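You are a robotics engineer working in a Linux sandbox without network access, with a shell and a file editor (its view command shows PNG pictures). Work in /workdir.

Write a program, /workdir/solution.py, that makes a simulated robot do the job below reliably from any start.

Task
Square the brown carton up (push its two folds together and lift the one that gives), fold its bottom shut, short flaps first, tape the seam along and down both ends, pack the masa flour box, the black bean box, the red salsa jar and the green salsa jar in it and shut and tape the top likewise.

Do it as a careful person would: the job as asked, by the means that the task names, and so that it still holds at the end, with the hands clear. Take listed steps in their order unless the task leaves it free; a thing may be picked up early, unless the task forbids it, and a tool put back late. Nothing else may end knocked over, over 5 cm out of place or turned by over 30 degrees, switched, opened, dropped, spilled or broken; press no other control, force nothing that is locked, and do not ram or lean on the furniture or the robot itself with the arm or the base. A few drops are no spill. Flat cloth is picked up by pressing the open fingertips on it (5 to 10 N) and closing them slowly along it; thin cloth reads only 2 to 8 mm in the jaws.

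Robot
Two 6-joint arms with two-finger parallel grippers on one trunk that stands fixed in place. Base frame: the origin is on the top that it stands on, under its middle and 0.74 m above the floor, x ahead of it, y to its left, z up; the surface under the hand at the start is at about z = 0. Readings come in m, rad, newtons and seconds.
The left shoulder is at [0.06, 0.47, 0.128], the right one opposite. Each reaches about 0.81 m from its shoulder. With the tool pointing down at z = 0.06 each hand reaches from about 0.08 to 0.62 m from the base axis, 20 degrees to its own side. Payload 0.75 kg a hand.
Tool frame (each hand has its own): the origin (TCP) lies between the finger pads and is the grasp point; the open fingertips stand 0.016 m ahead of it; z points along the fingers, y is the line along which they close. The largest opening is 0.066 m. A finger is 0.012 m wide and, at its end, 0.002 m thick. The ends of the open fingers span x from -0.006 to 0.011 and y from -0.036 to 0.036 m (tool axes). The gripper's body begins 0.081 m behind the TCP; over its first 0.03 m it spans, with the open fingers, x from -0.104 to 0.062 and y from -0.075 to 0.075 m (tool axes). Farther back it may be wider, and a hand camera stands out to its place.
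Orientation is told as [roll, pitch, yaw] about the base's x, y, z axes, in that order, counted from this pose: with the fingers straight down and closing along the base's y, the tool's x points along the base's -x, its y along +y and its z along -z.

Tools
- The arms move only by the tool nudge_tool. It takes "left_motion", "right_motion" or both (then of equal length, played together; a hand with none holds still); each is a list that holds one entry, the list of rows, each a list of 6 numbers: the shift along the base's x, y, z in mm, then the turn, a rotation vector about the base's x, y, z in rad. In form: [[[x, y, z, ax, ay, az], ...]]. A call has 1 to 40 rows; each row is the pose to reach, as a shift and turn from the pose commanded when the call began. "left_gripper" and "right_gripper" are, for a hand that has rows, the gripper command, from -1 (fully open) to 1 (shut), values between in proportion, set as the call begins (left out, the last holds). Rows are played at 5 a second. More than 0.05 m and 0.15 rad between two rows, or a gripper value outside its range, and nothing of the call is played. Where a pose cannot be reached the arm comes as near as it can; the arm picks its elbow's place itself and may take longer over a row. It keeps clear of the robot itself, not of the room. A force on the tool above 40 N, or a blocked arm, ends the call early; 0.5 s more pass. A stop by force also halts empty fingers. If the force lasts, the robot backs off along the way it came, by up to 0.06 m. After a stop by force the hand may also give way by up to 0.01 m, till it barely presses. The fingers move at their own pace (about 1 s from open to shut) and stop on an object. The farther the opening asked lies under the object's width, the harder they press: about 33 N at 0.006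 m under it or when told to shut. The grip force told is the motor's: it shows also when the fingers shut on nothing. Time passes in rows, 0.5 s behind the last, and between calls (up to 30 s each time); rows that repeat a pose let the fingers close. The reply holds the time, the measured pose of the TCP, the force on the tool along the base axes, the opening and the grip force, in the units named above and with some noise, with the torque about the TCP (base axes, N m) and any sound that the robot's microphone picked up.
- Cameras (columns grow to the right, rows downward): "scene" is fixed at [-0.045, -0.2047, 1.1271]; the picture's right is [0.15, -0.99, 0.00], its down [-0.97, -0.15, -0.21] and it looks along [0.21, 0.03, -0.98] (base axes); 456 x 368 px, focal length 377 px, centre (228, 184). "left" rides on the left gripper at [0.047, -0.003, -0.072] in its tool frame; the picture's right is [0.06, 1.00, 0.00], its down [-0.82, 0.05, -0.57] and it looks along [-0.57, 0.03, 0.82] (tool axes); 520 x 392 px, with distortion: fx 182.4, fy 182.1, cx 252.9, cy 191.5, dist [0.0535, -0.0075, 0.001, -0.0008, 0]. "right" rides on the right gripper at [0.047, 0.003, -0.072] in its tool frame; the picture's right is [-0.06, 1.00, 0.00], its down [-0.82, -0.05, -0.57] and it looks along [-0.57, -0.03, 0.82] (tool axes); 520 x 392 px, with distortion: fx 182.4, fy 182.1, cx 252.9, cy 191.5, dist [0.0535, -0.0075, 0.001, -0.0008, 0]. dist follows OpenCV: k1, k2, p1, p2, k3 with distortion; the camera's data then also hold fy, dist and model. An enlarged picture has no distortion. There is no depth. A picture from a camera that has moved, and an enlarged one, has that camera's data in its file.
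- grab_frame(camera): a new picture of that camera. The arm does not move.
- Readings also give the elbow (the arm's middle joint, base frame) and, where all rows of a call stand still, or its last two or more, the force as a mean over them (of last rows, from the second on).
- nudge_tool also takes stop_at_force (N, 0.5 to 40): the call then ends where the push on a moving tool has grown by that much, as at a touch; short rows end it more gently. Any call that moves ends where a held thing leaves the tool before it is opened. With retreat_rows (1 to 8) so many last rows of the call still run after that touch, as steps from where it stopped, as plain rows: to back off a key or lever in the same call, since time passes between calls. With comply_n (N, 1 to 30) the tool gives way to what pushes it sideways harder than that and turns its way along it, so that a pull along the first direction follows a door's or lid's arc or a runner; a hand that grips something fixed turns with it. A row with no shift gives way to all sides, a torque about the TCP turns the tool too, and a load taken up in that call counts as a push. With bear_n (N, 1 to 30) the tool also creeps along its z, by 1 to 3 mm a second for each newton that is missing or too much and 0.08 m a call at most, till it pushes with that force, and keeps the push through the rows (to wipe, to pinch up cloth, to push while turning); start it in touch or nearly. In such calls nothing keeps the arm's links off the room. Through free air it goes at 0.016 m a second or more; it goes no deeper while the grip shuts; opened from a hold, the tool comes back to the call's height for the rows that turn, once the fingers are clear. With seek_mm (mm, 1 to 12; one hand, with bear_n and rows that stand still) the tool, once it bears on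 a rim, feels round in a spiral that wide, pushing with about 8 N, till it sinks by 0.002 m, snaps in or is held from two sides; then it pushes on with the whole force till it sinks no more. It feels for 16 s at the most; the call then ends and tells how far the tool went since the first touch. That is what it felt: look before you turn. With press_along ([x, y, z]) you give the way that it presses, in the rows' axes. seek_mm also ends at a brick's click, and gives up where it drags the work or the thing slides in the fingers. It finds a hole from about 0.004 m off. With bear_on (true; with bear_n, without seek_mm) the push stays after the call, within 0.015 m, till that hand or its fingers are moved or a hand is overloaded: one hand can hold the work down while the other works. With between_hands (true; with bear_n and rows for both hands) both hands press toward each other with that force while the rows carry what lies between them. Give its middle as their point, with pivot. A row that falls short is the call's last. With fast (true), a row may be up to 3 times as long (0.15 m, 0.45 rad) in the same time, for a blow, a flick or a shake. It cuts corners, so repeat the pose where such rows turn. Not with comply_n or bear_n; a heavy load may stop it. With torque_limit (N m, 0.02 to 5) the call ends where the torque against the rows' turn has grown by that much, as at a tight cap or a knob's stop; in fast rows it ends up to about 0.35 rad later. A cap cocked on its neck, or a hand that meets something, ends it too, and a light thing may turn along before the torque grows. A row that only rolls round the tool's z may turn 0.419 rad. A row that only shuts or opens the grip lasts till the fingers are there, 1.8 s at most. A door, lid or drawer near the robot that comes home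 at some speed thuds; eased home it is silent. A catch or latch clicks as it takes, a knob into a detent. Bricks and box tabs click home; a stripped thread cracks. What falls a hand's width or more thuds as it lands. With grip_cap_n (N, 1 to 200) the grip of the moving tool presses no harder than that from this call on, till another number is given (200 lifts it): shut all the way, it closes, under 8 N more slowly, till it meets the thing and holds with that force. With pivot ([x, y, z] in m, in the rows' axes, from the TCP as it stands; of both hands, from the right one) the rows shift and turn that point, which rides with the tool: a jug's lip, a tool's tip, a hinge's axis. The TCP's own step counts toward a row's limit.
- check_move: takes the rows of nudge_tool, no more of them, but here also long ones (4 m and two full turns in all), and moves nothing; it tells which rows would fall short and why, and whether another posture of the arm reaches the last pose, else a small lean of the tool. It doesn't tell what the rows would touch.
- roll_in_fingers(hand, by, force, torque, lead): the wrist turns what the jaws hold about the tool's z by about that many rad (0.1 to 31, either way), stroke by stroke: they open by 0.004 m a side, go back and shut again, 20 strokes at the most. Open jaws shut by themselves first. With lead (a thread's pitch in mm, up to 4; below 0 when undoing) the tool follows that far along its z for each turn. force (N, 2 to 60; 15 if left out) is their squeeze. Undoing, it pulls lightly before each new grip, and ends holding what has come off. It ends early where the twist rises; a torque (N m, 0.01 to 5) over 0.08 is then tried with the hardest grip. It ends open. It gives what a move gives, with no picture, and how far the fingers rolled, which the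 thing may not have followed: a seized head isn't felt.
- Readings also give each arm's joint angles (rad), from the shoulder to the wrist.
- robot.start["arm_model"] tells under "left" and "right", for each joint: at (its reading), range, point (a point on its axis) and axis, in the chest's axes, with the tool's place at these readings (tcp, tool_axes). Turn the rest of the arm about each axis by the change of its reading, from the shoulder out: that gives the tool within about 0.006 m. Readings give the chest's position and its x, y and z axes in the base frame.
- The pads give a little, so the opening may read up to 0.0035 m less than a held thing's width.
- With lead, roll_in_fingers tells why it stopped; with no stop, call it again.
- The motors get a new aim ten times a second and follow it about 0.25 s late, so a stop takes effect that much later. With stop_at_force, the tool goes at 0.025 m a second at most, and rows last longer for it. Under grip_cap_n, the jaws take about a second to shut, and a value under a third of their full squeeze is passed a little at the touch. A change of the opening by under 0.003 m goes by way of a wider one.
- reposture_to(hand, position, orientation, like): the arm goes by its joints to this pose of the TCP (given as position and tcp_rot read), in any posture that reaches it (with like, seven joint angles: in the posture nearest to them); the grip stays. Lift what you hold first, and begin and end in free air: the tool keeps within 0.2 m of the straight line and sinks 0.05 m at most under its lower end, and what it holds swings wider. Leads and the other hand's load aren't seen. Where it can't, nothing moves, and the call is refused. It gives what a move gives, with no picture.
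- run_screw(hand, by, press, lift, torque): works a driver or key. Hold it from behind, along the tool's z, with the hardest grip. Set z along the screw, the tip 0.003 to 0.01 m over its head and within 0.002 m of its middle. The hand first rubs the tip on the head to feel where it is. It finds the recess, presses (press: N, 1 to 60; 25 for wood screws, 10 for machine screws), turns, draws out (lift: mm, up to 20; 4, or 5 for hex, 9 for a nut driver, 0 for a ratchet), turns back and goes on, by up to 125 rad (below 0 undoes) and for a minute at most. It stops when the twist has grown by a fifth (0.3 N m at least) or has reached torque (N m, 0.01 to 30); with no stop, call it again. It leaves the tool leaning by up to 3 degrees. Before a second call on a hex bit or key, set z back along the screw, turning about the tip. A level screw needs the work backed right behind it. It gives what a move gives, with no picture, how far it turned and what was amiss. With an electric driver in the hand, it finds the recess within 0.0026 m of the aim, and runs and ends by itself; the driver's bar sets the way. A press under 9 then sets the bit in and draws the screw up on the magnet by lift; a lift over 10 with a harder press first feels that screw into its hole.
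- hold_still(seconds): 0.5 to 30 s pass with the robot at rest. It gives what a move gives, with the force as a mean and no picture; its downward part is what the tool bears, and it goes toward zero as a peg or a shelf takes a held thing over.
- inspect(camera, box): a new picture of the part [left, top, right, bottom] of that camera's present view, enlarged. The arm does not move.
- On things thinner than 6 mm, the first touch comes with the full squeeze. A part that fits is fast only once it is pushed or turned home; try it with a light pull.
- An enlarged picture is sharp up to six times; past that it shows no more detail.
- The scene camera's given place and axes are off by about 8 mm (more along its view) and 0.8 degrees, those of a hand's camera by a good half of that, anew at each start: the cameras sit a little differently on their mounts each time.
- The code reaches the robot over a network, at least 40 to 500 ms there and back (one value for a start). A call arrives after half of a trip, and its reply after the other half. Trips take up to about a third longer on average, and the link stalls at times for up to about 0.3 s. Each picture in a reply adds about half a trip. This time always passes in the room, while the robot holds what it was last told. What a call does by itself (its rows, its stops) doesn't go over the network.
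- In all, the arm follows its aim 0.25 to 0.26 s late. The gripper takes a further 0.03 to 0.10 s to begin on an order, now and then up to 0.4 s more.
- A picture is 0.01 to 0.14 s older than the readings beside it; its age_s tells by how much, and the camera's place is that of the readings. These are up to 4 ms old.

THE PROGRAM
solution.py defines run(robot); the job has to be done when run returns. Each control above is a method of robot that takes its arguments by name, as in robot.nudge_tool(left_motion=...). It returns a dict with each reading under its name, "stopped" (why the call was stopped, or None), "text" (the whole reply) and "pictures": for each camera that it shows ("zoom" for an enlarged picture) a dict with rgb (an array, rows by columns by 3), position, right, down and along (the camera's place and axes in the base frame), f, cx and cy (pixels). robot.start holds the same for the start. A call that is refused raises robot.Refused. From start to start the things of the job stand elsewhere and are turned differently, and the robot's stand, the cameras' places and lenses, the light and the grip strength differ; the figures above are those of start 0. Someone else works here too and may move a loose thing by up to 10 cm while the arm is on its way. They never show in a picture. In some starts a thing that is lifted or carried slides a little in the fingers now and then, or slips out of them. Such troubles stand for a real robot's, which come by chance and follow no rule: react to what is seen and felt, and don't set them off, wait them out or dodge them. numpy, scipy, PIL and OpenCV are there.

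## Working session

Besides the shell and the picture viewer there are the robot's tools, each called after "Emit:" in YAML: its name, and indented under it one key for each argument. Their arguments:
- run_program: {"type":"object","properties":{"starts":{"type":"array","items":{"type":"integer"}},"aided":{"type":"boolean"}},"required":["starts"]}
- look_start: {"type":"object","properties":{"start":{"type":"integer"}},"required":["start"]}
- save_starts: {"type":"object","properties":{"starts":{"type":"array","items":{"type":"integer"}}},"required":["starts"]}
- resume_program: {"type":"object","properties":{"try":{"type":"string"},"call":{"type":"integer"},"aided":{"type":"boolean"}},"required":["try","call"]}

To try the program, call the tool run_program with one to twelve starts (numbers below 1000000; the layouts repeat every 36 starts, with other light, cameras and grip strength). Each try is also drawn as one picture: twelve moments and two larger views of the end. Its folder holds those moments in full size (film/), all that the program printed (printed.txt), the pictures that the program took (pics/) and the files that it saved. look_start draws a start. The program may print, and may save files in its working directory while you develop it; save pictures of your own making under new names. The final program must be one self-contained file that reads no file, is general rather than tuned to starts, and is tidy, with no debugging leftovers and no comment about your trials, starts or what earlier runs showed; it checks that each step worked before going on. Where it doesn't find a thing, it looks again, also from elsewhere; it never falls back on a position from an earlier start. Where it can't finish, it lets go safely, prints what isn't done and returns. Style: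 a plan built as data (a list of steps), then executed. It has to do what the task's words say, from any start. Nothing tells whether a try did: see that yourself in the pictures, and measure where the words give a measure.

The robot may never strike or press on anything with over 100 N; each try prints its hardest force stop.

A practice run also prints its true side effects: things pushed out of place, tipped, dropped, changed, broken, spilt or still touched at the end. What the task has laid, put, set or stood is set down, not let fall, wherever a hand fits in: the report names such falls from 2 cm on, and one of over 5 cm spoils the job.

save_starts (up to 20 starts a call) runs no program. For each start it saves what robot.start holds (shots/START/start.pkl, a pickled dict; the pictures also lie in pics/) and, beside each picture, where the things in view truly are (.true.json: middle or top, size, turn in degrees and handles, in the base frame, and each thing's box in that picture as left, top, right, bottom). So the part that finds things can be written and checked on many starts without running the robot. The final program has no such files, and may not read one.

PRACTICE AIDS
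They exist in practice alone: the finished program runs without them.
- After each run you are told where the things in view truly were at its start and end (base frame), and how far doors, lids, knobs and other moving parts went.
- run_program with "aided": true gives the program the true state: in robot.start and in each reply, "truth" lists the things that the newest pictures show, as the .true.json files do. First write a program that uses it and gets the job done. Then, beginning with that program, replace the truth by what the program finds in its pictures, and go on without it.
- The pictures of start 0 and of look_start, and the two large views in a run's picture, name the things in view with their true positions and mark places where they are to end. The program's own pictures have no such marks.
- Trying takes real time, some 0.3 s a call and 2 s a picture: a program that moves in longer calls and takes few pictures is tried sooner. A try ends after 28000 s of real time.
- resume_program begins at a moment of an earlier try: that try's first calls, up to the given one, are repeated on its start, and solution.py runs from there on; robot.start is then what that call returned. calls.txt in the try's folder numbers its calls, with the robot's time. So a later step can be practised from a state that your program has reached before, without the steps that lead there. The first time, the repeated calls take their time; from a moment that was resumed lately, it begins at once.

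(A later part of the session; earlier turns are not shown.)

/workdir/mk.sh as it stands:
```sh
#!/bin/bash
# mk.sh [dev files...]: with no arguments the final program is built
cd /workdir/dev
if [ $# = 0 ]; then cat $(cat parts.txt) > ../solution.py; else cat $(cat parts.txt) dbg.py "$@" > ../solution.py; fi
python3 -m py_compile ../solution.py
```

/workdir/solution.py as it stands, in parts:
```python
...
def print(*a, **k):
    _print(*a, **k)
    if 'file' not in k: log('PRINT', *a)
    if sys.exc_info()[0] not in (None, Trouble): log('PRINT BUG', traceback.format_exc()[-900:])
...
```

```bash
cd /workdir; ./mk.sh; wc solution.py; python3 -m pyflakes solution.py 2>&1 | head; python3 - <<'E'
import ast,re
s=open('/workdir/solution.py').read()
t=ast.parse(s)
names=set()
for n in ast.walk(t):
    if isinstance(n,(ast.FunctionDef,ast.ClassDef)): names.add(n.name)
    if isinstance(n,(ast.Import,ast.ImportFrom)): names|={(a.asname or a.name) for a in n.names}
    if isinstance(n,ast.Name) and isinstance(n.ctx,ast.Store): names.add(n.id)
    if isinstance(n,ast.Attribute) and isinstance(n.ctx,ast.Store): names.add(n.attr)
print([n for n in names if len(re.findall(r'\b%s\b'%re.escape(n),s))<2])
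print(max(map(len,s.splitlines())))
print(re.findall(r'.*(?:open\(|log\(|truth|pickle|sleep).*',s))
E
sed -n 1,45p dev/kin.py; cat dev/rig.py
```

```text
 2013 12133 92511 solution.py
python3.13: No module named pyflakes
[]
142
['    return -np.diff(np.log(rgb + np.float32(3)), axis=-1)']
"""Makes up a flat carton, tapes its bottom, packs four goods in it, and shuts and tapes its top.

Lengths are in metres and poses are 4 x 4 matrices in the base frame. PLAN, at the end, lists the steps.
"""
from collections import namedtuple
from contextlib import suppress

import cv2
import numpy as np
from scipy.ndimage import map_coordinates
from scipy.optimize import least_squares, minimize
from scipy.spatial.transform import Rotation as Rot


class Trouble(Exception):
    """A step did not work."""


# ---- Geometry ----

DOWN = np.diag([-1.0, 1.0, -1.0])
X, Y, Z = np.eye(3)
SIDES = ('left', 'right')
rad = np.radians


def vec(*a):
    return np.array(a, float)


def unit(v):
    v = np.asarray(v, float)
    return v / np.linalg.norm(v)


def rot(axis, angle):
    return Rot.from_rotvec(np.asarray(axis, float) * angle).as_matrix()


def rz(a):
    c, s = np.cos(a), np.sin(a)
    return np.array([[c, -s, 0], [s, c, 0], [0, 0, 1.0]])


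def ry(a):


# ---- Moving ----

OPEN = 0.066
# For each joint: how far it sags under the arm's weight, how far it sticks (bare, and for its sag), and its N m per rad.
GIVE = vec(0, 0.0312, 0.0276, 0.108, 0.084, 0)
FRICTION = vec(0.0048, 0.0026, 0.0079, 0.0021, 0.0017, 0.0044)
LOAD_FRICTION = vec(0, 0.52, 0.06, 0.18, 0.38, 0)
STIFFNESS = vec(70, 265, 227, 77, 99, 45)


def path_of(start, targets, speed=0.15, spin=0.6):
    """Poses at five a second on straight lines through the targets."""
    out = []
    for end in targets:
        d, a = apart(start, end)
        n = max(1, int(np.ceil(5 * max(d / speed, a / spin))))
        out += [blend(start, end, (i + 1) / n) for i in range(n)]
        start = end
    return out


class Arm:
    """What is known of one arm. Joint angles and poses are the true ones, after calibration."""

    def __init__(self, side, reading):
        self.side = side
        self.offset = np.zeros(6)
        self.lens = np.eye(4)
        self.lean = np.zeros(6)
        self.trim = np.zeros(6)
        self.holds = self.took = self.load = None
        self.burden = np.zeros(4)
        self.take(reading)
        self.resync()

    def take(self, reading):
        self.raw = np.delete(reading[self.side + '_joint angles'], 2) * SIGN[self.side]
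        turn = Rot.from_euler('xyz', reading[self.side + '_tcp_rot']).as_matrix() @ DOWN
        self.told = pose(reading[self.side + '_position'], turn)
        self.gap = reading[self.side + '_finger_gap']
        self.squeeze = reading[self.side + '_grasp_force']
        self.force = np.array(reading[self.side + '_wrist_force'])

    def sag(self, q):
        """How far the soft joints hang beyond their command; the burden is a place on the tool and a share of the hand's weight."""
        T, points, axes = chain(self.side, q)
        levers = (0.37 * vec(0, 1, 0, 0, 0, 0)[:, None] * (points[2] - points) + 0.21 * vec(0, 1, 1, 0, 0, 0)[:, None] * (points[3] - points)
                  + at(T, vec(-0.015, 0, -0.125)) - points + self.burden[3] * (at(T, self.burden[:3]) - points))
        return -np.cross(axes, levers)[:, 2] * GIVE

    def resync(self):
        """After a stop the command is the pose that the arm stands in."""
        self.cmd, self.goal, self.anchored = self.told, self.q, False
        self.lean, self.trim = np.zeros(6), np.zeros(6)

    @property
    def q(self):
        return self.raw + self.offset

    @property
    def T(self):
        return fk(self.side, self.q) @ inv(fk(self.side, self.raw)) @ self.told

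    @property
    def aimed(self):
        return fk(self.side, self.goal)

    def solve(self, poses, near=None):
        """Joint angles along a path of poses."""
        out, q = [], self.goal if near is None else near
        for T in poses:
            q = ik(self.side, T, q)
            if margin(None if q is None else q - self.offset) < 0.01:
                raise Trouble('the %s arm cannot reach %s' % (self.side, np.round(T[:3, 3], 3)))
            out.append(q)
        return out

    def pressing(self, T, force, point=(0, 0, 0.017)):
        """The pose to aim at so that the tool, held up at T, pushes with this force at one of its points."""
        q = ik(self.side, T, self.goal)
        if q is None:
            return T
        _, points, axes = chain(self.side, q)
        return fk(self.side, q + np.cross(axes, at(T, point) - points) @ force / STIFFNESS)

    def swing(self, corners):
        """Joint angles along straight lines in joint space."""
        out = []
        for start, end in zip([self.goal] + corners, corners):
            P = [fk(self.side, q) for q in np.linspace(start, end, 11)]
            d, a = np.max([apart(A, B) for A, B in zip(P, P[1:])], 0) * 10
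            n = int(max(d / 0.042, a / 0.135, np.abs(end - start).max() / 0.17)) + 1
            out += list(np.linspace(start, end, n + 1)[1:])
        return out

    def commands(self, joints):
        """Poses to command so that the joints, soft and sticky, pass through these angles."""
        out = []
        for q in joints:
            sag = self.sag(q)
            friction = FRICTION + LOAD_FRICTION * abs(sag)
            self.lean = np.clip(self.lean + 5 * (q - self.goal) / friction, -1, 1)
            self.goal = q
            out.append(fk(self.side, q - self.offset - sag + self.lean * friction + self.trim))
        return out


class Rig:
    """The robot's controls, in true poses."""

    def __init__(self, robot):
        self.robot = robot
        self.arms = {s: Arm(s, robot.start) for s in SIDES}
        self.left, self.right = self.arms['left'], self.arms['right']
        self.lenses = {name: Camera(robot.start['pictures'][name]) for name in ('scene', *SIDES)}
        self.scene = self.lenses['scene']
        self.tints = {name: table_tint(lens) for name, lens in self.lenses.items()}
        self.mounts = {s: inv(self.arms[s].told) @ self.lenses[s].told for s in SIDES}
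        self.heard = ''
        self.boxes = dict(FIXTURES)

    def call(self, name, **args):
        try:
            reply = getattr(self.robot, name)(**args)
        except self.robot.Refused as refusal:
            for arm in self.arms.values():
                arm.resync()
            raise Trouble('%s was refused (%s)' % (name, refusal))
        if 'left_position' in reply:
            for arm in self.arms.values():
                arm.take(reply)
        return reply

    def play(self, joints, gaps=None):
        """Runs the arms together through lists of joint angles."""
        n = max(len(j) for j in joints.values())
        cmds = {a: a.commands(list(j) + [j[-1]] * (n - len(j))) for a, j in joints.items()}
        rows, last = {a: [] for a in cmds}, {a: a.cmd for a in cmds}
        for i in range(n):
            steps = [apart(last[a], c[i]) for a, c in cmds.items()]
            k = int(max(max(d / 0.049, t / 0.147) for d, t in steps)) + 1
            for a, c in cmds.items():
                rows[a] += [blend(last[a], c[i], (j + 1) / k) for j in range(k)]
                last[a] = c[i]
        self.heard = ''
        for i in range(0, len(rows[a]), 40):
            args = {}
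            for a, poses in rows.items():
                args[a.side + '_motion'] = [[
                    np.r_[(T[:3, 3] - a.cmd[:3, 3]) * 1000, rotvec(T[:3, :3] @ a.cmd[:3, :3].T)].round(5).tolist()
                    for T in poses[i:i + 40]]]
                a.cmd = poses[i:i + 40][-1]
                if gaps and a in gaps:
                    args[a.side + '_gripper'] = float(1 - 2 * np.clip(gaps[a] / OPEN, 0, 1))
            reply = self.call('nudge_tool', **args)
            self.heard += reply['text']
            if reply['stopped'] or 'out of reach' in reply['text']:
                for a in rows:
                    a.resync()
                raise Trouble('a move ended early (%s)' % (reply['stopped'] or 'out of reach'))

    def move(self, arm, *targets, speed=0.15, spin=0.6):
        self.play({arm: arm.solve(path_of(arm.aimed, targets, speed, spin))})

    def move_both(self, *pairs, speed=0.15, spin=0.6):
        """The left and the right hand through pairs of targets, arriving at each pair together."""
        paths, last = {self.left: [], self.right: []}, (self.left.aimed, self.right.aimed)
        for pair in pairs:
            n = max(len(path_of(A, [B], speed, spin)) for A, B in zip(last, pair))
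            for path, A, B in zip(paths.values(), last, pair):
                path += [blend(A, B, (i + 1) / n) for i in range(n)]
            last = pair
        self.play({a: a.solve(p) for a, p in paths.items()})

    def other(self, arm):
        return self.left if arm is self.right else self.right

    def space(self, arm, without=()):
        other = self.other(arm)
        boxes = {name: box for name, box in self.boxes.items() if name not in without}
        return Space(arm.side, boxes, balls(other.side, other.goal, other.load), arm.load)

    def posture(self, arm, poses):
        """The joint angles nearest to the present ones from which the tool can pass through these poses."""
        path = [poses[0]] + path_of(poses[0], poses[1:])
        for q in sorted(postures(arm.side, poses[0]), key=lambda q: length([arm.goal, q])):
            try:
                joints = arm.solve(path, q)
            except Trouble:
                continue
            if len(joints) < 2 or np.abs(np.diff(joints, axis=0)).max() < 0.6:
                return q
        raise Trouble('the %s arm cannot reach %s' % (arm.side, np.round(poses[-1][:3, 3], 3)))

    def travel(self, arm, goal, *onward, gap=None):
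        """Goes round what is in the way, to joint angles or to a pose from which the onward poses are reached."""
        q = goal if goal.ndim == 1 else self.posture(arm, [goal, *onward])
        gaps = None if gap is None else {arm: gap}
        if gap is None and arm.anchored and np.abs(arm.goal - q).max() < 0.001:
            return
        for last in (False, False, True):
            try:
                if not arm.anchored or apart(arm.T, arm.aimed)[0] > 0.007:
                    self.anchor(arm, arm.q)
                corners, start, arm.trim = [], arm.goal, np.zeros(6)
                for end in self.space(arm).route(arm.goal, q):
                    if start[4] * end[4] < 0:
                        before, after = np.clip((start[4] - np.sign(start[4]) * vec(0.25, -0.25)) / (start[4] - end[4]), 0, 1)
                        self.play({arm: arm.swing(corners + [start + (end - start) * before])}, gaps)
                        self.anchor(arm, start + (end - start) * after)
                        corners = []
                    corners.append(end)
                    start = end
                self.play({arm: arm.swing(corners) + [q]}, gaps)
                if np.abs(arm.q - q).max() > 0.2:
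                    arm.resync()
                    raise Trouble('the %s arm ended in another posture' % arm.side)
                return
            except Trouble:
                if last or (arm.load is not None and arm.gap < 0.01):
                    raise

    def travel_both(self, pairs, gaps=(OPEN, OPEN)):
        """Each hand in turn to the first of these pairs of poses."""
        for i, arm in ((1, self.right), (0, self.left)):
            self.travel(arm, *[pair[i] for pair in pairs], gap=gaps[i])

    def anchor(self, arm, q):
        """Commands joint angles outright; this also takes the wrist through its stretched posture."""
        arm.trim = np.zeros(6)
        T = arm.commands([q])[0]
        self.call('reposture_to', hand=arm.side, position=T[:3, 3].tolist(),
                  orientation=Rot.from_matrix(T[:3, :3] @ DOWN).as_euler('xyz').tolist(),
                  like=np.insert((q - arm.offset) * SIGN[arm.side], 2, 0).tolist())
        arm.cmd, arm.anchored = T, True

    def settle(self, *arms, within=0.0015, tries=2):
        """Takes out what the joints have fallen short by, in free air."""
        for _ in range(tries):
            off = [a for a in arms if apart(a.T, a.aimed)[0] > within]
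            if not off:
                return
            for a in off:
                error = a.goal - a.q
                a.lean = np.where(abs(error) > 0.002, np.sign(error), a.lean)
                a.trim += np.clip(error, -0.01, 0.01) * 0.8
            self.play({a: [a.goal] for a in off})

    def grip(self, arm, gap):
        self.play({arm: [arm.goal] * 4}, {arm: gap})

    def place_of(self, name):
        if name == 'scene':
            return self.scene.T
        return self.arms[name].T @ self.mounts[name] @ self.arms[name].lens

    def look(self, name, around):
        """A picture from a camera, enlarged to the given points."""
        lens, place = self.lenses[name], self.place_of(name)
        size = vec(*lens.rgb.shape[1::-1])
        px = np.clip(lens.project(np.reshape(around, (-1, 3)), place), 0, size)
        half = size / 2 * np.clip((np.ptp(px, axis=0) / size).max(), 1 / 6, 1)
        middle = np.clip((px.min(0) + px.max(0)) / 2, half, size - half)
        box = np.r_[middle - half, middle + half].round().astype(int).tolist()
        view = View(self.call('inspect', camera=name, box=box)['pictures']['zoom'], self.tints[name])
        view.T = self.place_of(name)
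        if name == 'scene':
            for arm in self.arms.values():
                view.hide(*balls(arm.side, arm.q))
                view.hide(np.linspace(*chain(arm.side, arm.q)[1][2:4], 12), 0.03)
        return view
```

```bash
cd /workdir; cat dev/steps.py
```

```text
# ---- Hand poses at the work ----

def slant(d, dip):
    """Tool axes with the fingers along the level direction d, dipped by some degrees, and closing level."""
    c, s = np.cos(rad(dip)), np.sin(rad(dip))
    return aim(c * d - s * Z, -s * d - c * Z)


def tips(p, R):
    """The tool pose that has p midway between the fingertips."""
    return pose(p - R @ vec(0.0035, 0, 0.017), R)


def finger(p, R, d, gap=OPEN):
    """The tool pose that has the tip of the finger on the side of d at p."""
    return tips(p - R[:, 1] * np.sign(R[:, 1] @ d) * (gap / 2 + 0.001), R)


def on_wall(p, R, d):
    """The tool pose whose fingertips touch a wall at p with their leading corners, coming along d."""
    return tips(p - d * 0.005 * abs(R[:, 0] @ d), R)


def clamp(job, middle, axis, half, turns, force=0.0):
    """Poses of both hands that hold the carton between them along an axis that points to the left."""
    pair = []
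    for arm, d, R in zip((job.left, job.right), (-axis, axis), turns):
        pair.append(arm.pressing(on_wall(middle - d * half, R, d), force * d))
    return pair


# ---- Clearing the table and packing ----

PARKS = [SHOULDER['left'] * (1, 1, 0) + 0.38 * heading(a) for a in (0.46, 0.2, -0.06, -0.32)]
# Where each of the goods goes in the carton, and the side that the hand camera is on then.
SEATS = {MASA: (-0.05, -0.021, -X), BEANS: (0.052, -0.019, -X), RED_JAR: (-0.044, 0.039, Y), GREEN_JAR: (0.044, 0.039, Y)}


def best_grip(job, arm, name, depths, tilts):
    """The grip on one of the goods, as a tool pose in its frame, that leaves the most room; and that room."""
    space, place, options = job.space(arm, (name, 'table')), job.places[name], [(-1, None)]
    for turn in np.arange(0, 2 * np.pi, np.pi / 12 if name in JARS else np.pi):
        for depth in depths:
            for tilt in tilts:
                grip = pose((0, 0, GOODS[name][1][2] - depth), rz(turn) @ DOWN @ ry(-tilt))
                joints = [ik(arm.side, shift(place @ grip, up * Z)) for up in (0, 0.075)]
                if min(margin(q) for q in joints) > 0.12 and min(q[2] for q in joints) > 0.4:
                    room = min(0.008, *(space.gaps(q).min() for q in joints))
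                    options.append((room - 0.012 * tilt - 0.2 * (depths[0] - depth) - 0.001 * abs(joints[0][5]), grip))
    return max(options, key=lambda option: option[0])


def pick(job, arm, name, depths, tilts):
    """Looks at one of the goods from above and grips it; returns the grip."""
    size = GOODS[name][1]
    for _ in range(4):
        before, grip = job.places[name], best_grip(job, arm, name, depths, tilts)[1]
        if grip is None:
            raise Trouble('the %s is out of reach' % name)
        job.travel(arm, shift(before @ grip, 0.075 * Z), before @ grip, gap=OPEN)
        if not job.see_good(arm, name):
            job.survey_goods(before[:3, 3])
        elif apart(job.places[name], before)[0] < 0.012:
            break
    else:
        raise Trouble('the %s is not where it was' % name)
    if name in JARS:
        job.places[name][:3, :3] = before[:3, :3]
    hold = arm.took = job.places[name] @ grip
    job.move(arm, shift(hold, 0.045 * Z))
    job.settle(arm)
    job.move(arm, hold, speed=0.08)
    if arm.T[2, 3] - hold[2, 3] > 0.008:
        raise Trouble('the fingers came down on something by the %s' % name)
    job.grip(arm, 0)
    check_held(arm, name)
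    job.forget(name)
    hull = [(x * (size[0] / 2 - 0.024), 0, z, 0.03) for x in (-1, 1) for z in (0.026, size[2] - 0.022)]
    arm.load = np.array([(*at(inv(grip), ball[:3]), ball[3]) for ball in hull])
    arm.holds, arm.burden = name, vec(0, 0, 0.03, 0.2)
    return grip


def check_held(arm, name):
    if abs(arm.gap + 0.002 - GOODS[name][1][1]) > 0.007:
        raise Trouble('the %s is not between the fingers' % name)


def release(job, arm, gap):
    arm.holds, arm.load, arm.burden = None, None, np.zeros(4)
    job.grip(arm, gap)


def carry(job, arm, name, to):
    """Sets one of the goods down elsewhere, carrying it low."""
    grip = pick(job, arm, name, (0.02, 0.004), (0, 0.25, 0.5))
    place = pose(to, rz(bearing(to - SHOULDER[arm.side]) - bearing(-grip[:3, 0])))
    job.move(arm, shift(arm.aimed, 0.02 * Z), speed=0.08)
    job.travel(arm, shift(place @ grip, 0.02 * Z), place @ grip)
    check_held(arm, name)
    job.move(arm, place @ grip, speed=0.05)
    release(job, arm, OPEN)
    job.note_good(name, ground(place))
    job.move(arm, shift(place @ grip, 0.075 * Z))
    if not job.see_good(arm, name):
        raise Trouble('the %s does not stand where it was put' % name)


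def survey(job):
    """Finds the goods, the tape gun and the flat carton."""
    job.search('the tape gun', vec(0.33, -0.4, 0), job.find_gun)
    job.search('one of the things', vec(0.15, -0.05, 0), lambda views: len(views) > 2 and job.find_goods(views) and job.find_blank(views))
    job.gun_home = job.places['gun']
    job.forget('unseen things')


def clear_table(job):
    """Parks the goods at the left; the right hand first passes over what the left one cannot reach."""
    def room(p, but=None):
        return min(np.linalg.norm(job.places[name][:3, 3] - p) for name in GOODS if name != but)

    def rating(arm, name):
        return best_grip(job, arm, name, (0.02, 0.004), (0, 0.25, 0.5))[0]

    job.recount_goods()
    for _ in range(2 * len(GOODS)):
        waiting = [name for name in GOODS if job.places[name][0, 3] < 0.3 or job.places[name][1, 3] < 0.31]
        if not waiting:
            return
        job.travel(job.right, REST['right'])
        name = max(waiting, key=lambda name: rating(job.left, name) + 0.03 * job.places[name][1, 3])
        if rating(job.left, name) < -0.02:
            name = max(waiting, key=lambda name: rating(job.right, name))
            job.travel(job.left, REST['left'])
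            between = [vec(x, y, 0) for x in (0.22, 0.17, 0.27) for y in (0.02, 0.06, -0.02)]
            carry(job, job.right, name, max(between, key=lambda p: min(room(p, name), 0.13)))
            job.travel(job.right, REST['right'])
        carry(job, job.left, name, max(PARKS, key=lambda p: min(room(p, name), 0.085)))
    raise Trouble('the table could not be cleared')


def pack(job, name):
    """Lowers one of the goods into its seat in the carton, and looks that it stands there."""
    arm, (x, y, side), size, C = job.left, SEATS[name], GOODS[name][1], job.carton
    foot = at(C, (x, y, -0.045))
    seat = pose(foot + (size[2] - 0.002) * Z, C[:3, :3] @ aim(-Z, side))
    way = [pose(at(C, (0.6 * x, 0.1, 0.195)), rot(C[:3, 0], rad(-15)) @ seat[:3, :3]),
           shift(seat, 0.105 * Z + 0.02 * C[:3, 1]), shift(seat, 0.08 * Z)]

    def is_in():
        job.move(arm, way[1])
        found = job.see_packed(name, foot)
        job.move(arm, way[0])
        return found

    if name not in job.pieces:
        job.travel(arm, *way, gap=OPEN)
        if is_in():
            return
    job.recount_goods()
    job.travel(job.right, REST['right'])
    pick(job, arm, name, (0.002,), (0,))
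    job.move(arm, shift(arm.aimed, 0.1 * Z), speed=0.1)
    job.travel(arm, *way, seat)
    job.move(arm, *way[1:], speed=0.1)
    job.settle(arm)
    check_held(arm, name)
    job.move(arm, seat, speed=0.06)
    if arm.T[2, 3] - seat[2, 3] > 0.025:
        job.move(arm, *way[::-1], speed=0.1)
        raise Trouble('the %s does not go down into the carton' % name)
    release(job, arm, size[1] + 0.005)
    job.move(arm, way[2])
    job.grip(arm, OPEN)
    if not is_in():
        raise Trouble('the %s does not stand in the carton' % name)


# ---- Making up the carton ----

BLANK_SPOT, AJAR = vec(0.215, 0.06, 0), rad(10)
STOOD = flat((*SPOT[:2], rad(80)), ON_FLAPS)
# Angle and radius of the fingertip about the lower right crease; it aims inside the fold's arc so as to bear down on it.
UP_TO_SQUARE = ((25, 0.145), (45, 0.145), (60, 0.144), (70, 0.141), (80, 0.136), (88, 0.124), (92, 0.118))
PAST_SQUARE = ((103, 0.11), (114, 0.106), (124, 0.1))


def slide_path(job, start, goal):
    """Places (x, y, turn) through which the flat carton can slide without meeting anything."""
    posts = [(0, 0, 0.058)] + [(*at(job.places['gun'], ball[:3])[:2], ball[3] + 0.004) for ball in GUN_BALLS]
    sheet = job.boxes['leaflet'][0]
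    posts += [(*at(sheet, (x, 0.133 / -sheet[2, 1], -0.03))[:2], 0.02) for x in np.linspace(-0.21, 0.21, 8)]
    posts, weights = np.array(posts), np.r_[30, [8] * len(GUN_BALLS), [30] * 8]
    n = int(np.linalg.norm((goal - start) * (1, 1, 0.25)) / 0.025) + 2

    def misfit(x):
        way = np.vstack([start, x.reshape(-1, 3), goal])
        out = [np.diff(way, axis=0) * (1, 1, 0.25), np.diff(way, 2, axis=0) * (1, 1, 0.25)]
        for place in way[1:-1]:
            d = abs(at(inv(flat(place)), posts * (1, 1, 0)))[:, :2] - (0.126, 0.181)
            out.append((np.linalg.norm(d.clip(0), axis=1) + d.max(1).clip(None, 0) - posts[:, 2]).clip(None, 0) * weights)
        return np.concatenate([part.ravel() for part in out])

    t = np.linspace(0, 1, n + 1)[1:-1, None]
    first = start + (goal - start) * t ** (0.4, 1.3, 1)
    return np.vstack([start, least_squares(misfit, first.ravel(), max_nfev=40).x.reshape(-1, 3), goal])


def slide_to_middle(job):
    """Presses the right fingertips on the flat carton and draws it in front of the robot, looking after each stretch."""
    arm = job.right
    for _ in range(9):
        if not job.find_blank(job.carton_views(job.pieces['carton'], [] if job.blank[1] < -0.1 else job.arms.values())):
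            job.search('the flat carton', job.places['carton'][:3, 3], job.find_blank)
        there = (abs(job.blank - BLANK_SPOT)[:2] < (0.018, 0.03)).all()
        if there and -0.35 < job.blank[2] < 0.18:
            return
        # The carton turns only while it slides, so one that lies askew is first drawn back.
        goal = BLANK_SPOT - (0, 0.1 * there, 0)
        touch = tips(vec(0, np.interp(job.blank[1], (-0.3, 0), (0.09, -0.05)), 0.0105), aim(-Z, -Y))
        way = [x for x in slide_path(job, job.blank, goal)[:10] if (flat(x) @ touch)[1, 3] < 0.04]
        poses = [flat(x) @ touch for x in way]
        job.travel(job.left, REST['left'])
        job.travel(arm, shift(poses[0], 0.06 * Z), *poses, gap=OPEN)
        if not job.still_there(arm, 'carton'):
            job.rest()
            continue
        job.move(arm, shift(poses[0], 0.01 * Z), arm.pressing(poses[0], -8 * Z), speed=0.06)
        job.move(arm, *[arm.pressing(T, -8 * Z + 3 * unit(T[:3, 3] - S[:3, 3])) for S, T in zip(poses, poses[1:])], speed=0.07)
        job.move(arm, shift(arm.T, 0.05 * Z), speed=0.08)
        job.blank = way[-1]
        job.note('carton', flat(way[-1]), blank_shape(way[-1]), flat(way[-1]), (0.126, 0.181, 0.011, 0))
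        job.travel(arm, REST['right'])
    raise Trouble('the flat carton did not slide into place')


def feel_table(job, arm, T):
    """Lowers a hand in short steps until the table bears it; returns how far above a pose that is."""
    for z in np.arange(0.008, -0.018, -0.002):
        job.move(arm, shift(T, z * Z), speed=0.06)
        height = arm.T[2, 3] - T[2, 3]
        if arm.force[2] > 10 and height > z + 0.001:
            job.move(arm, shift(T, (height + 0.008) * Z), speed=0.03)
            return height
    raise Trouble('the table was not felt')


def push_folds(job, height):
    """Pushes the two folds together with a fingertip each, lifts the right one, and bends the creases past square."""
    left, right, tube = job.left, job.right, job.tube
    B, opening = flat(tube) @ pose(-0.075 * Y), np.degrees(tube[3])
    f, s = B[:3, 0], B[:3, 1]
    turns, errors = [aim(d * np.cos(rad(dip)) - Z * np.sin(rad(dip)), -f) for d, dip in ((-s, 45), (s, 60))], np.zeros(2)

    def at_left(y, z):
        return finger(at(B, (0, y, z + errors[0])), turns[0], s, 0.012)

    def at_right(y, z):
        return finger(at(B, (0, y, z + errors[1])), turns[1], -s, 0.022)

    def on_arc(angle, radius, depth=0.0):
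        return at_right(-0.03 - radius * np.cos(rad(angle)), 0.0037 + radius * np.sin(rad(angle))) @ pose(depth * Z)

    def gives():
        job.travel(right, at_right(-0.212, 0.04), at_right(-0.212, 0), gap=0.022)
        errors[1] = feel_table(job, right, at_right(-0.212, 0.0012))
        job.move(right, at_right(-0.205, height), at_right(-0.19, height), speed=0.03)
        job.settle(left, right, within=0.0007, tries=3)
        job.move_both((at_left(0.176, 0.0035), at_right(-0.175, height)), speed=0.03)
        for angles in ((8, 14, 20, 26, 31), (36,)):
            job.move(right, *[on_arc(angle, 0.145) for angle in angles], speed=0.05)
            if apart(left.T, right.T)[0] - apart(left.aimed, right.aimed)[0] > 0.018:
                job.move(right, on_arc(20, 0.15), at_right(-0.18, height), at_right(-0.21, 0.015), at_right(-0.21, 0.06), speed=0.06)
                return False
        return True

    job.travel(left, at_left(0.195, 0.04), at_left(0.195, 0), gap=0.012)
    errors[0] = feel_table(job, left, at_left(0.195, 0.0012))
    job.move(left, at_left(0.19, 0.0035), speed=0.03)
    astray = at(inv(B), BLANK_SPOT)[1]
    if astray < -0.045:
        return job.move(left, at_left(0.18 + astray, 0.004), at_left(0.2 + astray, 0.06), speed=0.05)
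    if tube[3] > AJAR:
        job.move(left, at_left(0.178, 0.0035), speed=0.03)
        job.travel(right, on_arc(opening, 0.153, -0.04), on_arc(opening, 0.153), gap=OPEN)
        job.move(right, on_arc(opening, 0.153, 0.01), speed=0.05)
        job.grip(right, 0.022)
    elif not gives():
        return job.move(left, at_left(0.195, 0.012), at_left(0.195, 0.06), speed=0.06)
    job.note_tube((*tube[:3], rad(75)))
    job.move(right, *[on_arc(*place) for place in UP_TO_SQUARE if place[0] > opening + 5], speed=0.05)
    job.move(left, shift(left.aimed, 0.03 * s + 0.01 * Z), shift(left.aimed, 0.06 * s + 0.07 * Z))
    job.travel(left, REST['left'])
    job.move(right, *[on_arc(*place) for place in PAST_SQUARE], speed=0.05)
    job.move(right, *[on_arc(*place) for place in (*PAST_SQUARE[1::-1], (90, 0.14), (70, 0.17), (50, 0.19))], speed=0.08)


def size_up(job):
    """Looks how far the lying carton is open; one that does not lie there has to be standing."""
    job.carton = None
    if not job.find_tube(job.carton_views(job.pieces['carton'], job.arms.values(), 0.09)):
        job.note_carton(STOOD, (0, 0, 0, 0))
        job.see_carton()


def square_up(job):
    """Opens the carton until it stays about square, trying other heights on a fold that does not give."""
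    for height in (0.0105, 0.012, 0.009, 0.0105, 0.012, None):
        if job.tube is not None:
            size_up(job)
        if job.tube is None or job.tube[3] < AJAR:
            slide_to_middle(job)
            job.note_tube((*at(flat(job.blank), 0.075 * Y)[:2], job.blank[2], 0.03))
        elif job.tube[3] > rad(68):
            return
        if height:
            push_folds(job, height)
    raise Trouble('the fold does not give')


def stand_up(job):
    """Holds the lying carton by its short walls and stands it on its top flaps."""
    if job.carton is not None:
        return
    T, angle = flat(job.tube), job.tube[3]
    middle, yaw = at(T, CARD * Z + 0.075 * vec(0, -np.cos(angle), np.sin(angle))), job.tube[2] + np.pi / 2
    spot, across = STOOD[:3, 3], ground(STOOD)[2]

    def held(p, yaw, roll, half=0.106, force=6):
        u = heading(yaw)
        Q = rot(u, rad(roll))
        return clamp(job, p + 0.035 * Q[:, 2], u, half, [Q @ aim(d, -Z) for d in (-u, u)], force)

    way = [held(middle + 0.02 * Z, yaw, 0, 0.145, 0), held(middle, yaw, 0, 0.13, 0), held(middle, yaw, 0),
           held(middle + 0.07 * Z, yaw, 0), *[held(spot + 0.045 * Z, across, roll) for roll in (30, 60, 90)],
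           held(spot, across, 90), held(spot, across, 90, 0.145, 0)]
    job.travel_both(way)
    job.move_both(way[1])
    job.settle(job.left, job.right)
    job.move_both(way[2], speed=0.04)
    job.move_both(*way[3:-2], speed=0.1)
    job.move_both(*way[-2:], speed=0.05)
    job.note_carton(STOOD, (0, 0, 0, 0))
    job.see_carton()


def crease_short_flaps(job):
    """Folds the short flaps right in once, from both sides, so that they stay half shut."""
    C = job.carton

    def pushed(angle, dip):
        return [C @ tips(on_flap(name, angle, 0.05, 0.005), slant(FLAPS[name][0], dip)) for name in ('far', 'near')]

    way = [pushed(-40, 25)] + [pushed(angle, 35 + 0.2 * angle) for angle in np.linspace(-10, 105, 9)]
    job.travel_both([[shift(T, -0.02 * T[:3, 2]) for T in way[0]]] + way)
    job.move_both(*way, speed=0.08)
    job.move_both(*way[::-1])
    job.note_carton(C, (50, 50, 0, 0))


def turn_by_walls(job, to_go):
    """Holds the standing carton by two walls and takes it to its spot, turning it by up to about a quarter of the way round."""
    start, level = vec(*job.carton[:2, 3], SPOT[2] + to_go), job.carton[2, 3]
    quarters = max(0, np.ceil((to_go - rad(100)) / rad(90)))
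    start[2] -= quarters * rad(90)
    half = 0.076 if quarters % 2 else 0.106
    dip, gap, height, lift, force = (0, OPEN, 0.005, 0.012, 6) if level == ON_FLAPS else (rad(30), 0, 0.03, 0.004, 9)

    def held(t, up=0.0, wide=0.0):
        x = start + (SPOT - start) * t * (1, 1, 1.045)
        way = heading(np.interp(x[2], rad((23, 80, 113)), rad((58, 80, 95))))
        turns = [aim(d * np.cos(dip) - Z * np.sin(dip), np.cross(Z, way)) for d in (-way, way)]
        return clamp(job, vec(x[0], x[1], level + height + up), heading(x[2]), half + wide, turns, 0 if wide else min(force, 5 + 10 * t))

    way = [held(0, 0, 0.03), held(0), *[held(t, lift) for t in np.linspace(0, 1, 9)], held(1), held(1, 0, 0.024)]
    job.travel_both(way, (gap, gap))
    job.move_both(way[1], speed=0.04)
    job.move_both(*way[2:-2], speed=0.06, spin=0.25)
    job.move_both(*way[-2:], speed=0.05)
    job.note_carton(flat(SPOT + (0, 0, quarters * rad(90)), level), job.flaps.values())


def bring_to_spot(job, slack=1.0):
    """Looks at the standing carton, and turns and shifts it until it stands on its spot."""
    for i in range(5):
        job.see_carton()
        off = ground(job.carton) - SPOT
        off[2] = (off[2] + rad(30)) % (2 * np.pi) - rad(30)
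        if (abs(off) < vec(0.01, 0.012, rad(4)) * (slack + 0.3 * i)).all():
            return
        turn_by_walls(job, off[2])
    raise Trouble('the carton does not stay on its spot')
```

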